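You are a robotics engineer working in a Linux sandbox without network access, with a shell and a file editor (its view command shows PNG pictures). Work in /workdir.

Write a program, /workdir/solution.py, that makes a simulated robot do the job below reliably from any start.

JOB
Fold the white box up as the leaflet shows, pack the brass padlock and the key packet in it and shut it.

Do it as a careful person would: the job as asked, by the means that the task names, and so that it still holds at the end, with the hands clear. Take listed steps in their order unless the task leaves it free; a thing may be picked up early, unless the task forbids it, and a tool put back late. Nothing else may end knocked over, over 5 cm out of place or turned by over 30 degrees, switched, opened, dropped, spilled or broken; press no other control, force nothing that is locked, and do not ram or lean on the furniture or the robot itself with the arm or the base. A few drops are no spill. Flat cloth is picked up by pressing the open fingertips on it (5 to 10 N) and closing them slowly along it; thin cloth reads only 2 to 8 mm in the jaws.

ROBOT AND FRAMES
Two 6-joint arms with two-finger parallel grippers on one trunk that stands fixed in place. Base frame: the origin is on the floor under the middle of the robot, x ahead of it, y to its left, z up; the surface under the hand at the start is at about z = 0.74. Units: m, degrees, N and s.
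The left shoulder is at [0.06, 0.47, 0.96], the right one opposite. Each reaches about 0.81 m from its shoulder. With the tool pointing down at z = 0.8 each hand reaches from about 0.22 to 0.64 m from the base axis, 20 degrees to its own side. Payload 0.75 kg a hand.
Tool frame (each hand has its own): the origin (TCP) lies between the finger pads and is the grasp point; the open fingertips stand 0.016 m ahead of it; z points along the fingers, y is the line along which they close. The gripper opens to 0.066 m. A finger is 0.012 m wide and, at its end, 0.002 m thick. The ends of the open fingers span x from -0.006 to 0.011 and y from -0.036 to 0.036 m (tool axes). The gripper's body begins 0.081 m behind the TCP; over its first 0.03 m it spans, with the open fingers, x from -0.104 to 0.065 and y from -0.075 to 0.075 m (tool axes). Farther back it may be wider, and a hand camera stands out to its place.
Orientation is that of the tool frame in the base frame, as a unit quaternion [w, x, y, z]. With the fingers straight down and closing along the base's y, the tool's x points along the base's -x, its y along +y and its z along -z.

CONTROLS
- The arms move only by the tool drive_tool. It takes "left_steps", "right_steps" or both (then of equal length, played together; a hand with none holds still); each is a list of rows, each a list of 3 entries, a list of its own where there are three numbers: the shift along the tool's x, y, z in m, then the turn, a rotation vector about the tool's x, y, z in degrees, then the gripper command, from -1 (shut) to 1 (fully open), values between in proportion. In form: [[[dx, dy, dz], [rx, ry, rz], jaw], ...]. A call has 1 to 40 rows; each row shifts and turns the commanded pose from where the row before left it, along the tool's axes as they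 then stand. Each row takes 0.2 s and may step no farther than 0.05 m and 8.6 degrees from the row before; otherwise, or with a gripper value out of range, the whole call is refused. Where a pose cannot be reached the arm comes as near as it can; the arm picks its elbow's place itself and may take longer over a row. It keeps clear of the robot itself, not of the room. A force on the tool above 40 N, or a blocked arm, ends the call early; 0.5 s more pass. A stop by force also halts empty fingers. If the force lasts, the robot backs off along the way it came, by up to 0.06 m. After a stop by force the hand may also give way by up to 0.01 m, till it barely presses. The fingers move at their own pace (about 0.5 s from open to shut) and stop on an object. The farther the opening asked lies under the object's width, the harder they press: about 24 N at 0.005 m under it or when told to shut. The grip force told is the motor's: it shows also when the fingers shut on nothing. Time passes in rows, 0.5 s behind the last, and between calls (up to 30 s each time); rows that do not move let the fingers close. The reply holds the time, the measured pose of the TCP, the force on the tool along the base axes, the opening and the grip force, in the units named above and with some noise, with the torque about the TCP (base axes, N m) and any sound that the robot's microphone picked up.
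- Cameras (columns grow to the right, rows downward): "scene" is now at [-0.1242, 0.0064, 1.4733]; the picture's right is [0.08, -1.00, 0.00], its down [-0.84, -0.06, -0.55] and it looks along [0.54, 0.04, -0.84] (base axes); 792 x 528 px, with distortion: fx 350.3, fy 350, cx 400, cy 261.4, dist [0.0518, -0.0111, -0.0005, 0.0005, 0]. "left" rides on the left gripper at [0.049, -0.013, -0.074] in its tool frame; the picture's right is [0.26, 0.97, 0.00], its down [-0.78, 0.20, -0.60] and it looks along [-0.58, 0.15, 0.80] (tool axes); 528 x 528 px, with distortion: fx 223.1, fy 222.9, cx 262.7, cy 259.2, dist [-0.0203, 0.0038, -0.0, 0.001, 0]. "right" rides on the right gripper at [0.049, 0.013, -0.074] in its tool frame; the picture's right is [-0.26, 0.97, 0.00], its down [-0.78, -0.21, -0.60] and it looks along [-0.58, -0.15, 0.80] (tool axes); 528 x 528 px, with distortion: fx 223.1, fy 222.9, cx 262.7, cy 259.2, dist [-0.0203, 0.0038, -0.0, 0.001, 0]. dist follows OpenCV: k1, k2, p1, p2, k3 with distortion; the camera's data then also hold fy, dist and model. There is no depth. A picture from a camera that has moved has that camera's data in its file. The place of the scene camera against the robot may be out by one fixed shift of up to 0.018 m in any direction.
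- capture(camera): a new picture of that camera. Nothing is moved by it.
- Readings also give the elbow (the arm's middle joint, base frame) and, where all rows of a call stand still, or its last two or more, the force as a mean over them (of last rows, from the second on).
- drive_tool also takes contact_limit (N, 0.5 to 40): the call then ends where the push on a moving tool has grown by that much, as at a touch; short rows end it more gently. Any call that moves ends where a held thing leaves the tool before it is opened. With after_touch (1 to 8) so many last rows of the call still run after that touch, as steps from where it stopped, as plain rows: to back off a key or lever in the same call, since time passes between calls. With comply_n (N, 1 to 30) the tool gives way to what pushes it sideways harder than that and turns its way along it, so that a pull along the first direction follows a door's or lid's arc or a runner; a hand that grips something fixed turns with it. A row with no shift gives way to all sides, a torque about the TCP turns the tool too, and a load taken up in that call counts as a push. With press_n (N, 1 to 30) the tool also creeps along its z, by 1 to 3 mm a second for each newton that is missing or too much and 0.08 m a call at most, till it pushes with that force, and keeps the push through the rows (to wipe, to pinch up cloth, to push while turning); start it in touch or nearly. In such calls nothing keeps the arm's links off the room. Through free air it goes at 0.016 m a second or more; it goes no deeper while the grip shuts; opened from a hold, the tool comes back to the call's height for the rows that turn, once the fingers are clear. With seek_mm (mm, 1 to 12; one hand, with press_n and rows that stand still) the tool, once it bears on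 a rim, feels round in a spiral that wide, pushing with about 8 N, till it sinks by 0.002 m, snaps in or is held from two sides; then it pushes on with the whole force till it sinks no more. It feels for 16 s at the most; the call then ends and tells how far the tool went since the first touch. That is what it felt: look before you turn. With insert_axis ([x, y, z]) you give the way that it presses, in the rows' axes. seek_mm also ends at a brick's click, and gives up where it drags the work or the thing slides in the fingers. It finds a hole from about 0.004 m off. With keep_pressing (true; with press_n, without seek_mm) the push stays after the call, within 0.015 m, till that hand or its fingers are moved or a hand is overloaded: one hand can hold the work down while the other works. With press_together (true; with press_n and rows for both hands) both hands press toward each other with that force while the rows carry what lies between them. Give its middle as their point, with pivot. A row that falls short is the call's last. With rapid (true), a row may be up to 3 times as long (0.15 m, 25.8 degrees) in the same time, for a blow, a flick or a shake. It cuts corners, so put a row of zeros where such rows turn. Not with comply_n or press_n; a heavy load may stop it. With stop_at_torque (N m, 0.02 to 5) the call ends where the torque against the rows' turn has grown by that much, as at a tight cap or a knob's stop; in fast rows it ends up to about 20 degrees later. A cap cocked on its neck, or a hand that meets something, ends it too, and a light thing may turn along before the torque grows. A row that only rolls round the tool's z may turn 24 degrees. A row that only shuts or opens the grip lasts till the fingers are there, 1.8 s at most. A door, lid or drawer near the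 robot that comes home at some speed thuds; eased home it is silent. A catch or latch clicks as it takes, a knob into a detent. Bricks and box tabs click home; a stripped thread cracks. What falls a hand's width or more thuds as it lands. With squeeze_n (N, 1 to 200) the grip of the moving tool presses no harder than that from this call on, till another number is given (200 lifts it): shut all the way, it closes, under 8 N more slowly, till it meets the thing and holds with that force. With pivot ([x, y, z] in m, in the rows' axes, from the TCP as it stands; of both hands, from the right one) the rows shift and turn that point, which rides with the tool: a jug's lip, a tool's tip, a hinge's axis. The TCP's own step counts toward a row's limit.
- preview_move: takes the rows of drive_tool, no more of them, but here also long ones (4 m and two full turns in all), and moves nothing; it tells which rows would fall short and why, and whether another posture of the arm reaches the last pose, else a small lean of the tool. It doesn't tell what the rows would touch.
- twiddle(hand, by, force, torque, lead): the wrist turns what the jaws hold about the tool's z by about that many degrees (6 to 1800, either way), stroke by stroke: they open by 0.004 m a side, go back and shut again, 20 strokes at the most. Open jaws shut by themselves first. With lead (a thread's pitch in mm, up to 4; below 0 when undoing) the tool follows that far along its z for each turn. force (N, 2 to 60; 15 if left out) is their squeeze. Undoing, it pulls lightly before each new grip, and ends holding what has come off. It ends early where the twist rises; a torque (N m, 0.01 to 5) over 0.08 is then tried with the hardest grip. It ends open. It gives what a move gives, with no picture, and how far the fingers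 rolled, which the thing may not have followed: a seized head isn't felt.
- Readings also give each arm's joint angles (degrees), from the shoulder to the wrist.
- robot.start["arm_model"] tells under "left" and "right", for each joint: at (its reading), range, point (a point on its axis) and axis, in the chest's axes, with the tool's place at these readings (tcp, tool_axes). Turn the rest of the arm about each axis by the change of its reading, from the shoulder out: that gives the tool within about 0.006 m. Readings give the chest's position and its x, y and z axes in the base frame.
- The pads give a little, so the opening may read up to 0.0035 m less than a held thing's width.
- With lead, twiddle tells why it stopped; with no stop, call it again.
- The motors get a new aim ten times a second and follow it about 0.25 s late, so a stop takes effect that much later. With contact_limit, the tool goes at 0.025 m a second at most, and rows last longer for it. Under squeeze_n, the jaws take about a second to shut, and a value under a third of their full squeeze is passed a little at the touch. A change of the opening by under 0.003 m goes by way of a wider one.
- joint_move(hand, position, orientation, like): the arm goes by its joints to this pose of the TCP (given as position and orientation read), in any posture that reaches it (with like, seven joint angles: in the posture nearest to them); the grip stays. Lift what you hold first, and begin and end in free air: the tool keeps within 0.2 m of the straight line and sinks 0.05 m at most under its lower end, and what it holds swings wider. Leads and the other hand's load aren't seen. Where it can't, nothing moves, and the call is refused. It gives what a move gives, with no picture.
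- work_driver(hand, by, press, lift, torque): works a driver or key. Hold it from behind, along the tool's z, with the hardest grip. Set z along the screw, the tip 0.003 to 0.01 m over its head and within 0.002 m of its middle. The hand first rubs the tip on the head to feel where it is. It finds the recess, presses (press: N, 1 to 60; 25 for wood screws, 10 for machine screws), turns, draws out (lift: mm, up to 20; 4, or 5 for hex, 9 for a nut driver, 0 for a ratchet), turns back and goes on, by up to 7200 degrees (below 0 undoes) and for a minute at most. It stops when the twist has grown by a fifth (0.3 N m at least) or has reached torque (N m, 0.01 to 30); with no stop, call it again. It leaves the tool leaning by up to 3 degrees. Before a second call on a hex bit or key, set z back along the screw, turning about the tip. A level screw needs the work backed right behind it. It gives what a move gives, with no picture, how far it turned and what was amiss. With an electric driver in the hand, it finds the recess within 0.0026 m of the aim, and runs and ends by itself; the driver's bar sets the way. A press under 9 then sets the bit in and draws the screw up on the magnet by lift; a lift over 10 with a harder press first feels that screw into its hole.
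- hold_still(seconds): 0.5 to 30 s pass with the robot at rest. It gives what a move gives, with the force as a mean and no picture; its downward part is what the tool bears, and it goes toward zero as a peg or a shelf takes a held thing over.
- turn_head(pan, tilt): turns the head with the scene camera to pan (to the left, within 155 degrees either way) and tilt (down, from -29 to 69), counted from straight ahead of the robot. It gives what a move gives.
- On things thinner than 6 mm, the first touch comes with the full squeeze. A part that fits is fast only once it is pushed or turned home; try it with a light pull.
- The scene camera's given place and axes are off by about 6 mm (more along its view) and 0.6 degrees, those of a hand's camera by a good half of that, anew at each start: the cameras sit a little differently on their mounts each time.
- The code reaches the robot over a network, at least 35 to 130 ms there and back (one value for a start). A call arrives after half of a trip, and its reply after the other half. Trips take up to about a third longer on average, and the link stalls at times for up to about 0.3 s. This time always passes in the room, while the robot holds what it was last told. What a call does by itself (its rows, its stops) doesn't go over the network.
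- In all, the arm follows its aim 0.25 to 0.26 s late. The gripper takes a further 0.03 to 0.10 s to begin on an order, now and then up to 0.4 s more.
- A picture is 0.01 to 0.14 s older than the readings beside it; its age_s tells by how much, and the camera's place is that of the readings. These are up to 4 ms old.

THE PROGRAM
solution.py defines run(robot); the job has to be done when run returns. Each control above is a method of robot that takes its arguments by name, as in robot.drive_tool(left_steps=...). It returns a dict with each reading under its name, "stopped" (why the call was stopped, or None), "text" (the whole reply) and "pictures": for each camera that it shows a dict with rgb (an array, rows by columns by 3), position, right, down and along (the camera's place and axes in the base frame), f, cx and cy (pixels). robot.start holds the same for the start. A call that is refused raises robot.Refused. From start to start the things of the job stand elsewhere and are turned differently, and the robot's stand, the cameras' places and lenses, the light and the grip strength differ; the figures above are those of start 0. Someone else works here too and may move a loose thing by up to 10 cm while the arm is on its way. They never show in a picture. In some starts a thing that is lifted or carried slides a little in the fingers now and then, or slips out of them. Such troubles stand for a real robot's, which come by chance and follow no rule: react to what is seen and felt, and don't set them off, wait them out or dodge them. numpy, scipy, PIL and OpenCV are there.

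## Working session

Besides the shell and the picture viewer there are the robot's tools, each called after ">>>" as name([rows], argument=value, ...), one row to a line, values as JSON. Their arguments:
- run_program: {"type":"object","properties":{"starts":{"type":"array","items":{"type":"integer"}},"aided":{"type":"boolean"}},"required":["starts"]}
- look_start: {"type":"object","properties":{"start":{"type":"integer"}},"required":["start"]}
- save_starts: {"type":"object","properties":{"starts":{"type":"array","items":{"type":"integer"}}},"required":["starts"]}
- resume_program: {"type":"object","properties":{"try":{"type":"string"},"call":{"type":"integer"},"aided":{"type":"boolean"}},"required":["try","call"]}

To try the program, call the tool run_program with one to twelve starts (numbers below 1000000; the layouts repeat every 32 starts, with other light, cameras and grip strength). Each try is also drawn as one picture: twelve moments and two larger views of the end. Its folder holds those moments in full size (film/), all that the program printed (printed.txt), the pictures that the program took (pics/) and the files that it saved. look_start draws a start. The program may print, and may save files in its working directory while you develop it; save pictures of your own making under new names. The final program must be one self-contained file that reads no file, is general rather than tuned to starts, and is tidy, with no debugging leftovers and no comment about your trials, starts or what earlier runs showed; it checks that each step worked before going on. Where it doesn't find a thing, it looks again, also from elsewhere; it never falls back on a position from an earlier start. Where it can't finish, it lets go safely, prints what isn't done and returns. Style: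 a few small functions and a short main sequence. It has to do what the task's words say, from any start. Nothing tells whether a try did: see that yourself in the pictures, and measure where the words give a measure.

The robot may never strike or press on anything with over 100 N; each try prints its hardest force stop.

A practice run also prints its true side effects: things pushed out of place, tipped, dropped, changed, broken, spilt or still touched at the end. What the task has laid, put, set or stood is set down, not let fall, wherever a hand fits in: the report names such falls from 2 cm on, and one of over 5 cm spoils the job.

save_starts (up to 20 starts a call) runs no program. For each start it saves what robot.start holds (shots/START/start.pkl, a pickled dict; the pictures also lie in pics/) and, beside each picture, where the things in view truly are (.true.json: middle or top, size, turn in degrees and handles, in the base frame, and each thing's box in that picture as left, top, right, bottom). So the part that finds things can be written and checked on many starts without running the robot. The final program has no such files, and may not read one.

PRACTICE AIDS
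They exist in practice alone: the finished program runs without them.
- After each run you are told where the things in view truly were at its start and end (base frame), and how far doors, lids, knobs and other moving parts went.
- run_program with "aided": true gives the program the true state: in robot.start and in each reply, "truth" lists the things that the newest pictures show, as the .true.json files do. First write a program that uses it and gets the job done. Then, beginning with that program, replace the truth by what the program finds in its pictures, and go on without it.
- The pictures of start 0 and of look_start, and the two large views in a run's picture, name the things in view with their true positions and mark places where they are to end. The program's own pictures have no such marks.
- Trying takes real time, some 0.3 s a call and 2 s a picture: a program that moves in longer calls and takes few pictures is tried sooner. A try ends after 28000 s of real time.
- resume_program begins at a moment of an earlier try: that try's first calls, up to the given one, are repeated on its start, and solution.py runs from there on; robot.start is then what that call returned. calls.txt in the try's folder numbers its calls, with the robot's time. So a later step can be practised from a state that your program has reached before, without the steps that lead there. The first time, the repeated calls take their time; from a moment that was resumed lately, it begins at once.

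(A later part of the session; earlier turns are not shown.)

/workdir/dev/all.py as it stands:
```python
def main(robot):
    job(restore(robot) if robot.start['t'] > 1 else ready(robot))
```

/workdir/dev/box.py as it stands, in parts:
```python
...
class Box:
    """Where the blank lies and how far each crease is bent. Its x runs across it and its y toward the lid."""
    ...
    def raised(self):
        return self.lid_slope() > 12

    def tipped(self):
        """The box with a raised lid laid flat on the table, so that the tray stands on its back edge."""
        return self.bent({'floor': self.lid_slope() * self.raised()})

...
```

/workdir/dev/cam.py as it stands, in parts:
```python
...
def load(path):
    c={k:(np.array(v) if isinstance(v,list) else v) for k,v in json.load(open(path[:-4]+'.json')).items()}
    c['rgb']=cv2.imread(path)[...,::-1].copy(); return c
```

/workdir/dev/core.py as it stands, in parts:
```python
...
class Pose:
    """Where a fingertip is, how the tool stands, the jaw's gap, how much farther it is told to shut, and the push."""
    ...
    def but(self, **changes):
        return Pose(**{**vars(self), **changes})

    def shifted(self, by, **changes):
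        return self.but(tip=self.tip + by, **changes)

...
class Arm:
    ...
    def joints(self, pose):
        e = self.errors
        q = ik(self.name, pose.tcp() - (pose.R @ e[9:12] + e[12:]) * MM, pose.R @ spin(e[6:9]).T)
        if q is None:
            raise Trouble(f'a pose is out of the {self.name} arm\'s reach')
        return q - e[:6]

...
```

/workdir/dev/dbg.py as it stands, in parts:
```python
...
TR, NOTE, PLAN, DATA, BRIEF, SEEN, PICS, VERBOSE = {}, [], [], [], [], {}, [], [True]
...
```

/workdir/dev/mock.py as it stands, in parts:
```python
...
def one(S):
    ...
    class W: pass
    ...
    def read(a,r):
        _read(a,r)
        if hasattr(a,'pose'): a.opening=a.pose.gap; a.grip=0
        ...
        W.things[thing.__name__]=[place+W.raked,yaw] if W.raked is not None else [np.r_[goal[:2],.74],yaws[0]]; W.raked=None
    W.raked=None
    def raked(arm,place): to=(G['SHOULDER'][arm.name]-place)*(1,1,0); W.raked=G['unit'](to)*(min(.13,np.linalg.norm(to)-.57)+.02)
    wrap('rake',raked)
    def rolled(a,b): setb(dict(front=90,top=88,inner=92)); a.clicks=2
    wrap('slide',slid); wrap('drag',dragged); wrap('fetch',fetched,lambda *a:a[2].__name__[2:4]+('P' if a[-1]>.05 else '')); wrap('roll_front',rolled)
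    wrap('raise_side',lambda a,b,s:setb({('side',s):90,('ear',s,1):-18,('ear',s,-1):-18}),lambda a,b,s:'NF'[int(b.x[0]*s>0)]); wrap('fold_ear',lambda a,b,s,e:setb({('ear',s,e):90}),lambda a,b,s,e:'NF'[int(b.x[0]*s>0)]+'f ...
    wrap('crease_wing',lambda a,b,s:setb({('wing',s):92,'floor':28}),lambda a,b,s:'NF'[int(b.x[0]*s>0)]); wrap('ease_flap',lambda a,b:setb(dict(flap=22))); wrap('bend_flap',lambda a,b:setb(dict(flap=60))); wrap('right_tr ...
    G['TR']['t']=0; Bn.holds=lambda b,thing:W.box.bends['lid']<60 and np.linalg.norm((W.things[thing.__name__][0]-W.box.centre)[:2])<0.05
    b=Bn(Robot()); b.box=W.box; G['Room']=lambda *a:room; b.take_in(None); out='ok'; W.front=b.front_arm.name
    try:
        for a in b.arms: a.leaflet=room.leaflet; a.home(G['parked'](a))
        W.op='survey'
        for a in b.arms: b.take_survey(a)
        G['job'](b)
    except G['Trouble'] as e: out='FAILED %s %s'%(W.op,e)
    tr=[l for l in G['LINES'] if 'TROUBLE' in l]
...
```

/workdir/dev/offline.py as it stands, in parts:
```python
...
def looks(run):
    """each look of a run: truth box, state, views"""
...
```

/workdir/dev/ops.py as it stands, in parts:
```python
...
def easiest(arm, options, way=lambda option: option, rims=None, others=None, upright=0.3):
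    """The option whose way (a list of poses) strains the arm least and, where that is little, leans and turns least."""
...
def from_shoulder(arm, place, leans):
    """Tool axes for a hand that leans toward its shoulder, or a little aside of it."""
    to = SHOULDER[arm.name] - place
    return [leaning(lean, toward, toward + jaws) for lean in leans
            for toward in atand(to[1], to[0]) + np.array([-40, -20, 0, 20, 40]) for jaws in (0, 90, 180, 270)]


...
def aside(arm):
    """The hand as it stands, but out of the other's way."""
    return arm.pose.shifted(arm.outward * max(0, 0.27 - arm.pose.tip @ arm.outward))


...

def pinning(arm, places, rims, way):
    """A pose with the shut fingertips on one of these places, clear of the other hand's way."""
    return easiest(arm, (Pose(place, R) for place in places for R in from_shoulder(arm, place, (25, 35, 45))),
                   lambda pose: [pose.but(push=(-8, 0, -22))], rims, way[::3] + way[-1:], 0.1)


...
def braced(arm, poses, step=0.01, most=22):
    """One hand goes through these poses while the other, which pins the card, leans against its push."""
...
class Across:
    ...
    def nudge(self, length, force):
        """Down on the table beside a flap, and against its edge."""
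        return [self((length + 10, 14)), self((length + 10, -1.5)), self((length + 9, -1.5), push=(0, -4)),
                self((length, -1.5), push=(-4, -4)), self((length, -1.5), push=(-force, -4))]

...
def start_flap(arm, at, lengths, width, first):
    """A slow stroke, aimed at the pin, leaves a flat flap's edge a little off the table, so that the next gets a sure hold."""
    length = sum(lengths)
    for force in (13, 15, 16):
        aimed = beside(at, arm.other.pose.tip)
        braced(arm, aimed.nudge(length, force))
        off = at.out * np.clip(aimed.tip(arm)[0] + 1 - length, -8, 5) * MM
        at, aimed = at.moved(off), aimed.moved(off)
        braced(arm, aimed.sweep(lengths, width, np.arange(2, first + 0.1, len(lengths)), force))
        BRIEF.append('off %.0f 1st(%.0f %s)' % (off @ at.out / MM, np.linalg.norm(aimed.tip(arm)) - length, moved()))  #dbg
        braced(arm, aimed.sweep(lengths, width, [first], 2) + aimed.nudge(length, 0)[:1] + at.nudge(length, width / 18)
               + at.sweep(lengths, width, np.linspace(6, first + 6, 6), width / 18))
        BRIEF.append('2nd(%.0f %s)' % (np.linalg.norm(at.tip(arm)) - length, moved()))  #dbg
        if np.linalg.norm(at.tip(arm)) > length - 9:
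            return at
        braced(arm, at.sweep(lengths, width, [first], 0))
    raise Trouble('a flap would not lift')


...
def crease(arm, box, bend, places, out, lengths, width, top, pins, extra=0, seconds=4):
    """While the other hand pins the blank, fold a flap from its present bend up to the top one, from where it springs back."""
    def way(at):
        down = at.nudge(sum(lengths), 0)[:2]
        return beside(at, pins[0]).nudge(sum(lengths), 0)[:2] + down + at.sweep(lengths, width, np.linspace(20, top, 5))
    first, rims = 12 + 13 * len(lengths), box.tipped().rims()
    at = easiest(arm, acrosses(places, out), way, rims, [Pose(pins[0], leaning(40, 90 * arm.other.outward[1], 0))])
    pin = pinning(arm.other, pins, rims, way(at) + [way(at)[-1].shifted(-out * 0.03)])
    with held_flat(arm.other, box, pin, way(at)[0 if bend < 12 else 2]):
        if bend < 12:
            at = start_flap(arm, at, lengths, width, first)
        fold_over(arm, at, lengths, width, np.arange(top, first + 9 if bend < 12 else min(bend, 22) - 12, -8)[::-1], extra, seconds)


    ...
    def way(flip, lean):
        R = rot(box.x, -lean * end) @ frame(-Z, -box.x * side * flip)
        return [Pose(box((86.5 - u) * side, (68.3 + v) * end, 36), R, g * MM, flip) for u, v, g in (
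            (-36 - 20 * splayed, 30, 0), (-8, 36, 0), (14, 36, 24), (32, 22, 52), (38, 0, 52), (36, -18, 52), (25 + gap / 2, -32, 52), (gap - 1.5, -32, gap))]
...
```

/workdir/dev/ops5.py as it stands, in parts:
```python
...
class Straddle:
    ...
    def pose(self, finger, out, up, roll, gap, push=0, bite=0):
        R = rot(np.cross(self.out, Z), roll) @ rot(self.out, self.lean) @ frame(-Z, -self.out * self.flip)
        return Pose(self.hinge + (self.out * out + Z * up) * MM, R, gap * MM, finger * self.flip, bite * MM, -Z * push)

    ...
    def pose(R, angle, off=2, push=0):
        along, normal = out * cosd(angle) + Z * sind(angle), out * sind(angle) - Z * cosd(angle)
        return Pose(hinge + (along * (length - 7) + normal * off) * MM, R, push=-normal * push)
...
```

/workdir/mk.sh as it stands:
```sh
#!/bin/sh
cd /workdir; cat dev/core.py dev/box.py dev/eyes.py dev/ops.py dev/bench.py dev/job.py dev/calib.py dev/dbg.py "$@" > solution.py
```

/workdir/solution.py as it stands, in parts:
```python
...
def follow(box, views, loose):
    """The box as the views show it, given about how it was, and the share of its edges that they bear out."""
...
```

```bash
cd /workdir; python3 - <<'EOF'
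import pickle
s=pickle.load(open('shots/2/start.pkl','rb'))
print([j['range'] for j in s['arm_model']['left']['joints']] if 'joints' in s['arm_model']['left'] else s['arm_model']['left'])
EOF
cat > tmp/o5.py <<'EOF'
import sys; sys.path.insert(0,'/workdir/dev')
from offline import *
for run in sys.argv[1:]:
    prev=None
    for d,tb,views in looks(run):
        if prev is not None and prev.raised() and prev.bends['lid']<20 and prev.bends['flap']<30:
            v=views(); g=prev; loose=[('wing',1)]
            o=[]
            for guess in (g,g.tipped()):
                s,b=follow(guess,v,loose); o.append('%.2f fl%.0f B%.0f lid%.0f y%.0f rw%.0f'%(s,b.bends['floor'],b.bends['back'],b.bends['lid'],b.centre[1]*1000,b.bends['wing',1]))
            print(run,d['n'],TR['white box']['tilt'],o,'rw',round(tb.bends['wing',1]),flush=True)
        if not TR['white box']['tilt']: prev=Box(*d['state']['box'])
EOF
OMP_NUM_THREADS=1 python3 tmp/o5.py 096_start59 > tmp/o5a.txt & OMP_NUM_THREADS=1 python3 tmp/o5.py 096_start54; wait; cat tmp/o5a.txt
```

```text
{'at': [42.72, 16.29, 0.0, 84.57, 0.07, 80.07, 42.51], 'range': [[-175.0, 175.0], [-104.0, 70.0], [0.0, 0.0], [2.0, 178.0], [-175.0, 175.0], [-105.0, 126.0], [-175.0, 175.0]], 'point': [[0.06, 0.47, -0.048], [0.06, 0.47, 0.0], [0.06, 0.47, 0.0], [0.1638, 0.3742, 0.2713], [0.3081, 0.2409, 0.2336], [0.3803, 0.1743, 0.2148], [0.379, 0.1753, 0.1101]], 'axis': [[0.0, 0.0, -1.0], [0.6784, 0.7347, 0.0], [0.0, 0.0, 0.0], [0.6784, 0.7347, 0.0], [-0.7216, 0.6662, 0.1883], [0.6782, 0.7349, -0.0011], [0.0126, -0.0101, 0.9999]], 'slides': [False, False, False, False, False, False, False], 'tcp': [0.3778, 0.1763, 0.0151], 'tool_axes': [[-0.9999, 0.0025, 0.0119], [0.0026, 0.9999, 0.0101], [-0.0118, 0.0101, -0.9999]]}
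096_start54 273 0 ['0.82 fl0 B32 lid-2 y120 rw-0', '0.19 fl31 B31 lid-2 y112 rw0'] rw 0
096_start54 292 0 ['0.76 fl0 B30 lid-2 y119 rw0', '0.42 fl23 B38 lid3 y132 rw14'] rw 0
096_start54 300 0 ['0.81 fl0 B30 lid-2 y122 rw-0', '0.40 fl23 B32 lid-2 y136 rw38'] rw 0
096_start54 316 28 ['0.36 fl0 B29 lid-3 y117 rw-9', '0.87 fl28 B29 lid-2 y127 rw-0'] rw 0
096_start54 320 28 ['0.36 fl0 B30 lid-2 y115 rw-1', '0.88 fl28 B29 lid-2 y127 rw-1'] rw 0
096_start54 324 28 ['0.37 fl0 B30 lid-2 y109 rw-1', '0.87 fl28 B30 lid-2 y127 rw-2'] rw 0
096_start59 258 0 ['0.81 fl0 B32 lid-2 y119 rw-0', '0.20 fl32 B32 lid-1 y79 rw-3'] rw 0
096_start59 277 0 ['0.73 fl0 B32 lid-1 y119 rw-7', '0.38 fl24 B34 lid-0 y131 rw24'] rw 0
096_start59 285 0 ['0.81 fl0 B31 lid-3 y123 rw1', '0.33 fl27 B33 lid-1 y136 rw42'] rw 0
096_start59 304 0 ['0.78 fl0 B31 lid-3 y122 rw89', '0.45 fl22 B38 lid1 y135 rw116'] rw 94
096_start59 312 0 ['0.79 fl0 B31 lid-3 y120 rw91', '0.34 fl23 B38 lid2 y133 rw104'] rw 94
096_start59 326 0 ['0.78 fl0 B31 lid-3 y119 rw91', '0.47 fl23 B39 lid2 y133 rw103'] rw 94
096_start59 342 28 ['0.40 fl0 B31 lid-2 y105 rw114', '0.83 fl28 B30 lid-1 y125 rw95'] rw 94
096_start59 346 28 ['0.42 fl0 B31 lid-2 y103 rw102', '0.82 fl28 B30 lid-2 y125 rw96'] rw 94
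096_start59 350 28 ['0.41 fl0 B33 lid-1 y101 rw87', '0.81 fl28 B30 lid-1 y125 rw96'] rw 94
```

```bash
cd /workdir; cat > tmp/m2.py <<'EOF'
import re
s=open('/workdir/dev/mock.py').read()
s=s.replace("    G['TR']['t']=0;","""    _pin=G['pinning']
    def pin(arm,places,rims,way):
        p=_pin(arm,places,rims,way)
        if W.op.startswith('crease_wing'): print(S,W.op,(W.box.centre*1000).round(),arm.joints(p).round(),G['PLAN'][-2:],p.R[:,2].round(2))
        return p
    G['pinning']=pin
    G['TR']['t']=0;""")
exec(s)
EOF
OMP_NUM_THREADS=1 python3 tmp/m2.py 2 5 6 11 24 0 1
```

```text
 2 ok t672 crease_wingN l joint6 -8; after crease_wingN l joint6 -8 
 5 ok t685 crease_wingN l joint6 -8; after crease_wingN l joint6 -8 
 6 ok t696 survey l joint5 -1; raise_sideF r reach -13; raise_sideF r joint2 -0; fold_earFb l reach -2; after fold_earFb l reach -2; roll_front l reach 1; after roll_front l reach -3; crease_wingN l joint6 -9; crease_wingN l rims -3; after crease_wingN l joint6 -9 
11 ok t693 crease_wingN l joint6 -8; after crease_wingN l joint6 -8 
24 ok t695 crease_wingN l joint6 -8; after crease_wingN l joint6 -8 
 0 ok t667  
 1 ok t661 fold_earNf l plate 4 
5 crease_wingF [387.  80. 740.] [ -57.   55.   69.  -31.   28. -131.] ['r0.51', 'l0.63'] [ 0.1 -0.6 -0.8]
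5 crease_wingN [416.  80. 740.] [-51.  61.  61. -49.  24. 155.] ['r0.72', 'l0.83'] [ 0.2 -0.7 -0.7]
11 crease_wingF [387.  80. 740.] [ -57.   55.   69.  -31.   28. -131.] ['r0.51', 'l0.63'] [ 0.1 -0.6 -0.8]
11 crease_wingN [416.  80. 740.] [-51.  61.  61. -49.  24. 155.] ['r0.72', 'l0.83'] [ 0.2 -0.7 -0.7]
0 crease_wingF [387. 120. 740.] [-51.  53.  71. -43.  39. -10.] ['r0.72', 'l0.51'] [-0.1 -0.6 -0.8]
0 crease_wingN [416. 120. 740.] [-50.  56.  67. -30.  28. 137.] ['r0.63', 'l0.62'] [ 0.2 -0.6 -0.8]
2 crease_wingF [387.  80. 740.] [ -57.   55.   69.  -31.   28. -131.] ['r0.51', 'l0.63'] [ 0.1 -0.6 -0.8]
2 crease_wingN [411.  80. 740.] [-52.  60.  62. -50.  23. 156.] ['r0.72', 'l0.83'] [ 0.2 -0.7 -0.7]
6 crease_wingF [417. 120. 740.] [-63.  51.  76.  36.  25.  36.] ['r0.75', 'l0.58'] [ 0.5 -0.3 -0.8]
6 crease_wingN [501. 120. 740.] [-44.  64.  54. -43.  26. 148.] ['r0.54', 'l0.99[ 0.9  0.8  0.   0.5 -4.1 -3.8  1.   0.5]'] [ 0.3 -0.7 -0.7]
24 crease_wingF [382.  80. 740.] [ -58.   54.   70.  -31.   27. -131.] ['r0.51', 'l0.63'] [ 0.1 -0.6 -0.8]
24 crease_wingN [416.  80. 740.] [-51.  61.  61. -49.  24. 155.] ['r0.72', 'l0.83'] [ 0.2 -0.7 -0.7]
1 crease_wingF [367. 120. 740.] [-53.  52.  75. -45.  38.  -8.] ['r0.51', 'l0.54'] [-0.1 -0.6 -0.8]
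1 crease_wingN [411. 120. 740.] [-50.  55.  68. -30.  28. 137.] ['r0.63', 'l0.61'] [ 0.1 -0.6 -0.8]
```

```bash
cd /workdir; cat > tmp/ed2.py <<'EOF'
import sys; sys.path.insert(0,'/workdir/dev'); from sub import sub
sub('ops.py','''def pinning(arm, places, rims, way):
    """A pose with the shut fingertips on one of these places, clear of the other hand's way."""
    return easiest(arm, (Pose(place, R) for place in places for R in from_shoulder(arm, place, (25, 35, 45))),
                   lambda pose: [pose.but(push=(-8, 0, -22))], rims''','''def pinning(arm, places, rims, way, lift=0):
    """A pose with the shut fingertips on one of these places, clear of the other hand's way, that can be reached from so far above."""
    return easiest(arm, (Pose(place, R) for place in places for R in from_shoulder(arm, place, (25, 35, 45))),
                   lambda pose: [pose.but(push=(-8, 0, -22)), pose.shifted(Z * lift)], rims''')
sub('ops.py',"way(at) + [way(at)[-1].shifted(-out * 0.03)])","way(at) + [way(at)[-1].shifted(-out * 0.03)], 0.08 * box.raised())")
sub('ops.py',"""        braced(arm, aimed.nudge(length, force))
        off =""","""        braced(arm, aimed.nudge(length, force))
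        BRIEF.append('F%.0f' % np.linalg.norm(arm.force))  #dbg
        off =""")
EOF
python3 tmp/ed2.py; ./mk.sh dev/all.py; OMP_NUM_THREADS=1 python3 tmp/m2.py 2 6 0 3 10
```

```text
multiprocessing.pool.RemoteTraceback: 
"""
Traceback (most recent call last):
  File "<string>", line 100, in one
  File "<string>", line 1575, in job
  File "<string>", line 1501, in fold_tray
  File "<string>", line 1481, in fold
  File "<string>", line 1335, in attempt
  File "<string>", line 72, in g
  File "<string>", line 914, in raise_side
  File "<string>", line 903, in crease
TypeError: one.<locals>.pin() takes 4 positional arguments but 5 were given
"""

The above exception was the direct cause of the following exception:

Traceback (most recent call last):
  File "/workdir/tmp/m2.py", line 10, in <module>
    exec(s)
    ~~~~^^^
  File "<string>", line 106, in <module>
TypeError: one.<locals>.pin() takes 4 positional arguments but 5 were given
```

```bash
cd /workdir; sed -i 's/def pin(arm,places,rims,way):/def pin(arm,*k):/; s/p=_pin(arm,places,rims,way)/p=_pin(arm,*k)/' tmp/m2.py; OMP_NUM_THREADS=1 python3 tmp/m2.py 2 6 0 3 10
```

```text
 2 ok t672 crease_wingN l joint6 -8; after crease_wingN l joint6 -8 
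 6 ok t696 survey l joint5 -1; raise_sideF r reach -13; raise_sideF r joint2 -0; fold_earFb l reach -2; after fold_earFb l reach -2; roll_front l reach 1; after roll_front l reach -3; crease_wingN l joint6 -9; crease_wingN l rims -3; after crease_wingN l joint6 -9 
 0 ok t668  
 3 ok t705  
10 ok t706 fold_earFf r leaflet 2 
2 crease_wingF [387.  80. 740.] [ -57.   55.   69.  -31.   28. -131.] ['r0.51', 'l0.63'] [ 0.1 -0.6 -0.8]
2 crease_wingN [411.  80. 740.] [-52.  60.  62. -50.  23. 156.] ['r0.72', 'l0.83'] [ 0.2 -0.7 -0.7]
3 crease_wingF [ 387. -120.  740.] [ 69.  53.  71. -43.  39. -10.] ['l0.52', 'r0.58'] [ 0.5  0.2 -0.8]
3 crease_wingN [ 461. -120.  740.] [46. 62. 53. 25. 35. 49.] ['l0.59', 'r0.88'] [ 0.2  0.5 -0.8]
6 crease_wingF [417. 120. 740.] [-63.  51.  76.  36.  25.  36.] ['r0.75', 'l0.58'] [ 0.5 -0.3 -0.8]
6 crease_wingN [501. 120. 740.] [-44.  64.  54. -43.  26. 148.] ['r0.54', 'l0.99[ 0.9  0.8  0.   0.5 -4.1 -3.8  1.   0.6]'] [ 0.3 -0.7 -0.7]
0 crease_wingF [387. 120. 740.] [-51.  53.  71. -43.  39. -10.] ['r0.72', 'l0.51'] [-0.1 -0.6 -0.8]
0 crease_wingN [416. 120. 740.] [-50.  57.  63. -29.  30. -44.] ['r0.63', 'l0.67'] [ 0.1 -0.6 -0.8]
10 crease_wingF [ 357. -120.  740.] [ 56.  47.  93.  93.  19. -23.] ['l0.45', 'r0.79'] [ 0.1  0.7 -0.7]
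10 crease_wingN [ 403. -120.  740.] [44. 59. 64. 58. 40. -2.] ['l0.66', 'r0.81'] [-0.1  0.7 -0.7]
```

```bash
cd /workdir; cat > tmp/ed3.py <<'EOF'
import sys; sys.path.insert(0,'/workdir/dev'); from sub import sub
sub('ops.py',"pose.shifted(Z * lift)], rims","pose.shifted((Z + arm.outward) * lift)], rims")
sub('ops.py',"that can be reached from so far above.","that can be reached from so far above and aside.")
sub('ops.py',"0.08 * box.raised())","0.1 * box.raised())")
EOF
python3 tmp/ed3.py; ./mk.sh dev/all.py; OMP_NUM_THREADS=1 python3 tmp/m2.py 2 6 0 3 10 5
```

```text
 2 ok t663  
 6 ok t696 survey l joint5 -1; raise_sideF r reach -13; raise_sideF r joint2 -0; fold_earFb l reach -2; after fold_earFb l reach -2; roll_front l reach 1; after roll_front l reach -3; crease_wingN l joint6 -9; crease_wingN l rims -3; after crease_wingN l joint6 -9 
 0 ok t667  
 3 ok t707  
10 ok t708 fold_earFf r leaflet 2 
 5 ok t675  
2 crease_wingF [387.  80. 740.] [-67.  56.  66.  30.  29.  42.] ['r0.51', 'l0.68'] [ 0.4 -0.4 -0.8]
2 crease_wingN [411.  80. 740.] [-56.  62.  53.  -0.  30.   0.] ['r0.72', 'l0.87'] [ 0.3 -0.5 -0.8]
0 crease_wingF [387. 120. 740.] [-51.  53.  71. -43.  39. -10.] ['r0.72', 'l0.51'] [-0.1 -0.6 -0.8]
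0 crease_wingN [416. 120. 740.] [-50.  56.  67. -30.  28. 137.] ['r0.63', 'l0.62'] [ 0.2 -0.6 -0.8]
10 crease_wingF [ 357. -120.  740.] [ 58.  47.  86.  44.  21. 117.] ['l0.45', 'r0.77'] [ 0.1  0.6 -0.8]
10 crease_wingN [ 403. -120.  740.] [44. 59. 64. 58. 40. -2.] ['l0.66', 'r0.80'] [-0.1  0.7 -0.7]
6 crease_wingF [417. 120. 740.] [-69.  57.  70.  61.  39.  -6.] ['r0.75', 'l0.58'] [ 0.7 -0.2 -0.7]
6 crease_wingN [501. 120. 740.] [-44.  64.  54. -43.  26. 148.] ['r0.54', 'l0.99[ 0.9  0.8  0.1  0.5 -4.1 -3.8  1.   0.5]'] [ 0.3 -0.7 -0.7]
3 crease_wingF [ 387. -120.  740.] [  69.   53.   72.  -44.   39. -100.] ['l0.52', 'r0.51'] [ 0.5  0.2 -0.8]
3 crease_wingN [ 461. -120.  740.] [46. 62. 53. 25. 35. 49.] ['l0.59', 'r0.88'] [ 0.2  0.5 -0.8]
5 crease_wingF [387.  80. 740.] [-67.  56.  66.  30.  29.  42.] ['r0.51', 'l0.68'] [ 0.4 -0.4 -0.8]
5 crease_wingN [416.  80. 740.] [-51.  61.  60. -47.  24.  63.] ['r0.72', 'l0.87'] [ 0.2 -0.7 -0.7]
```

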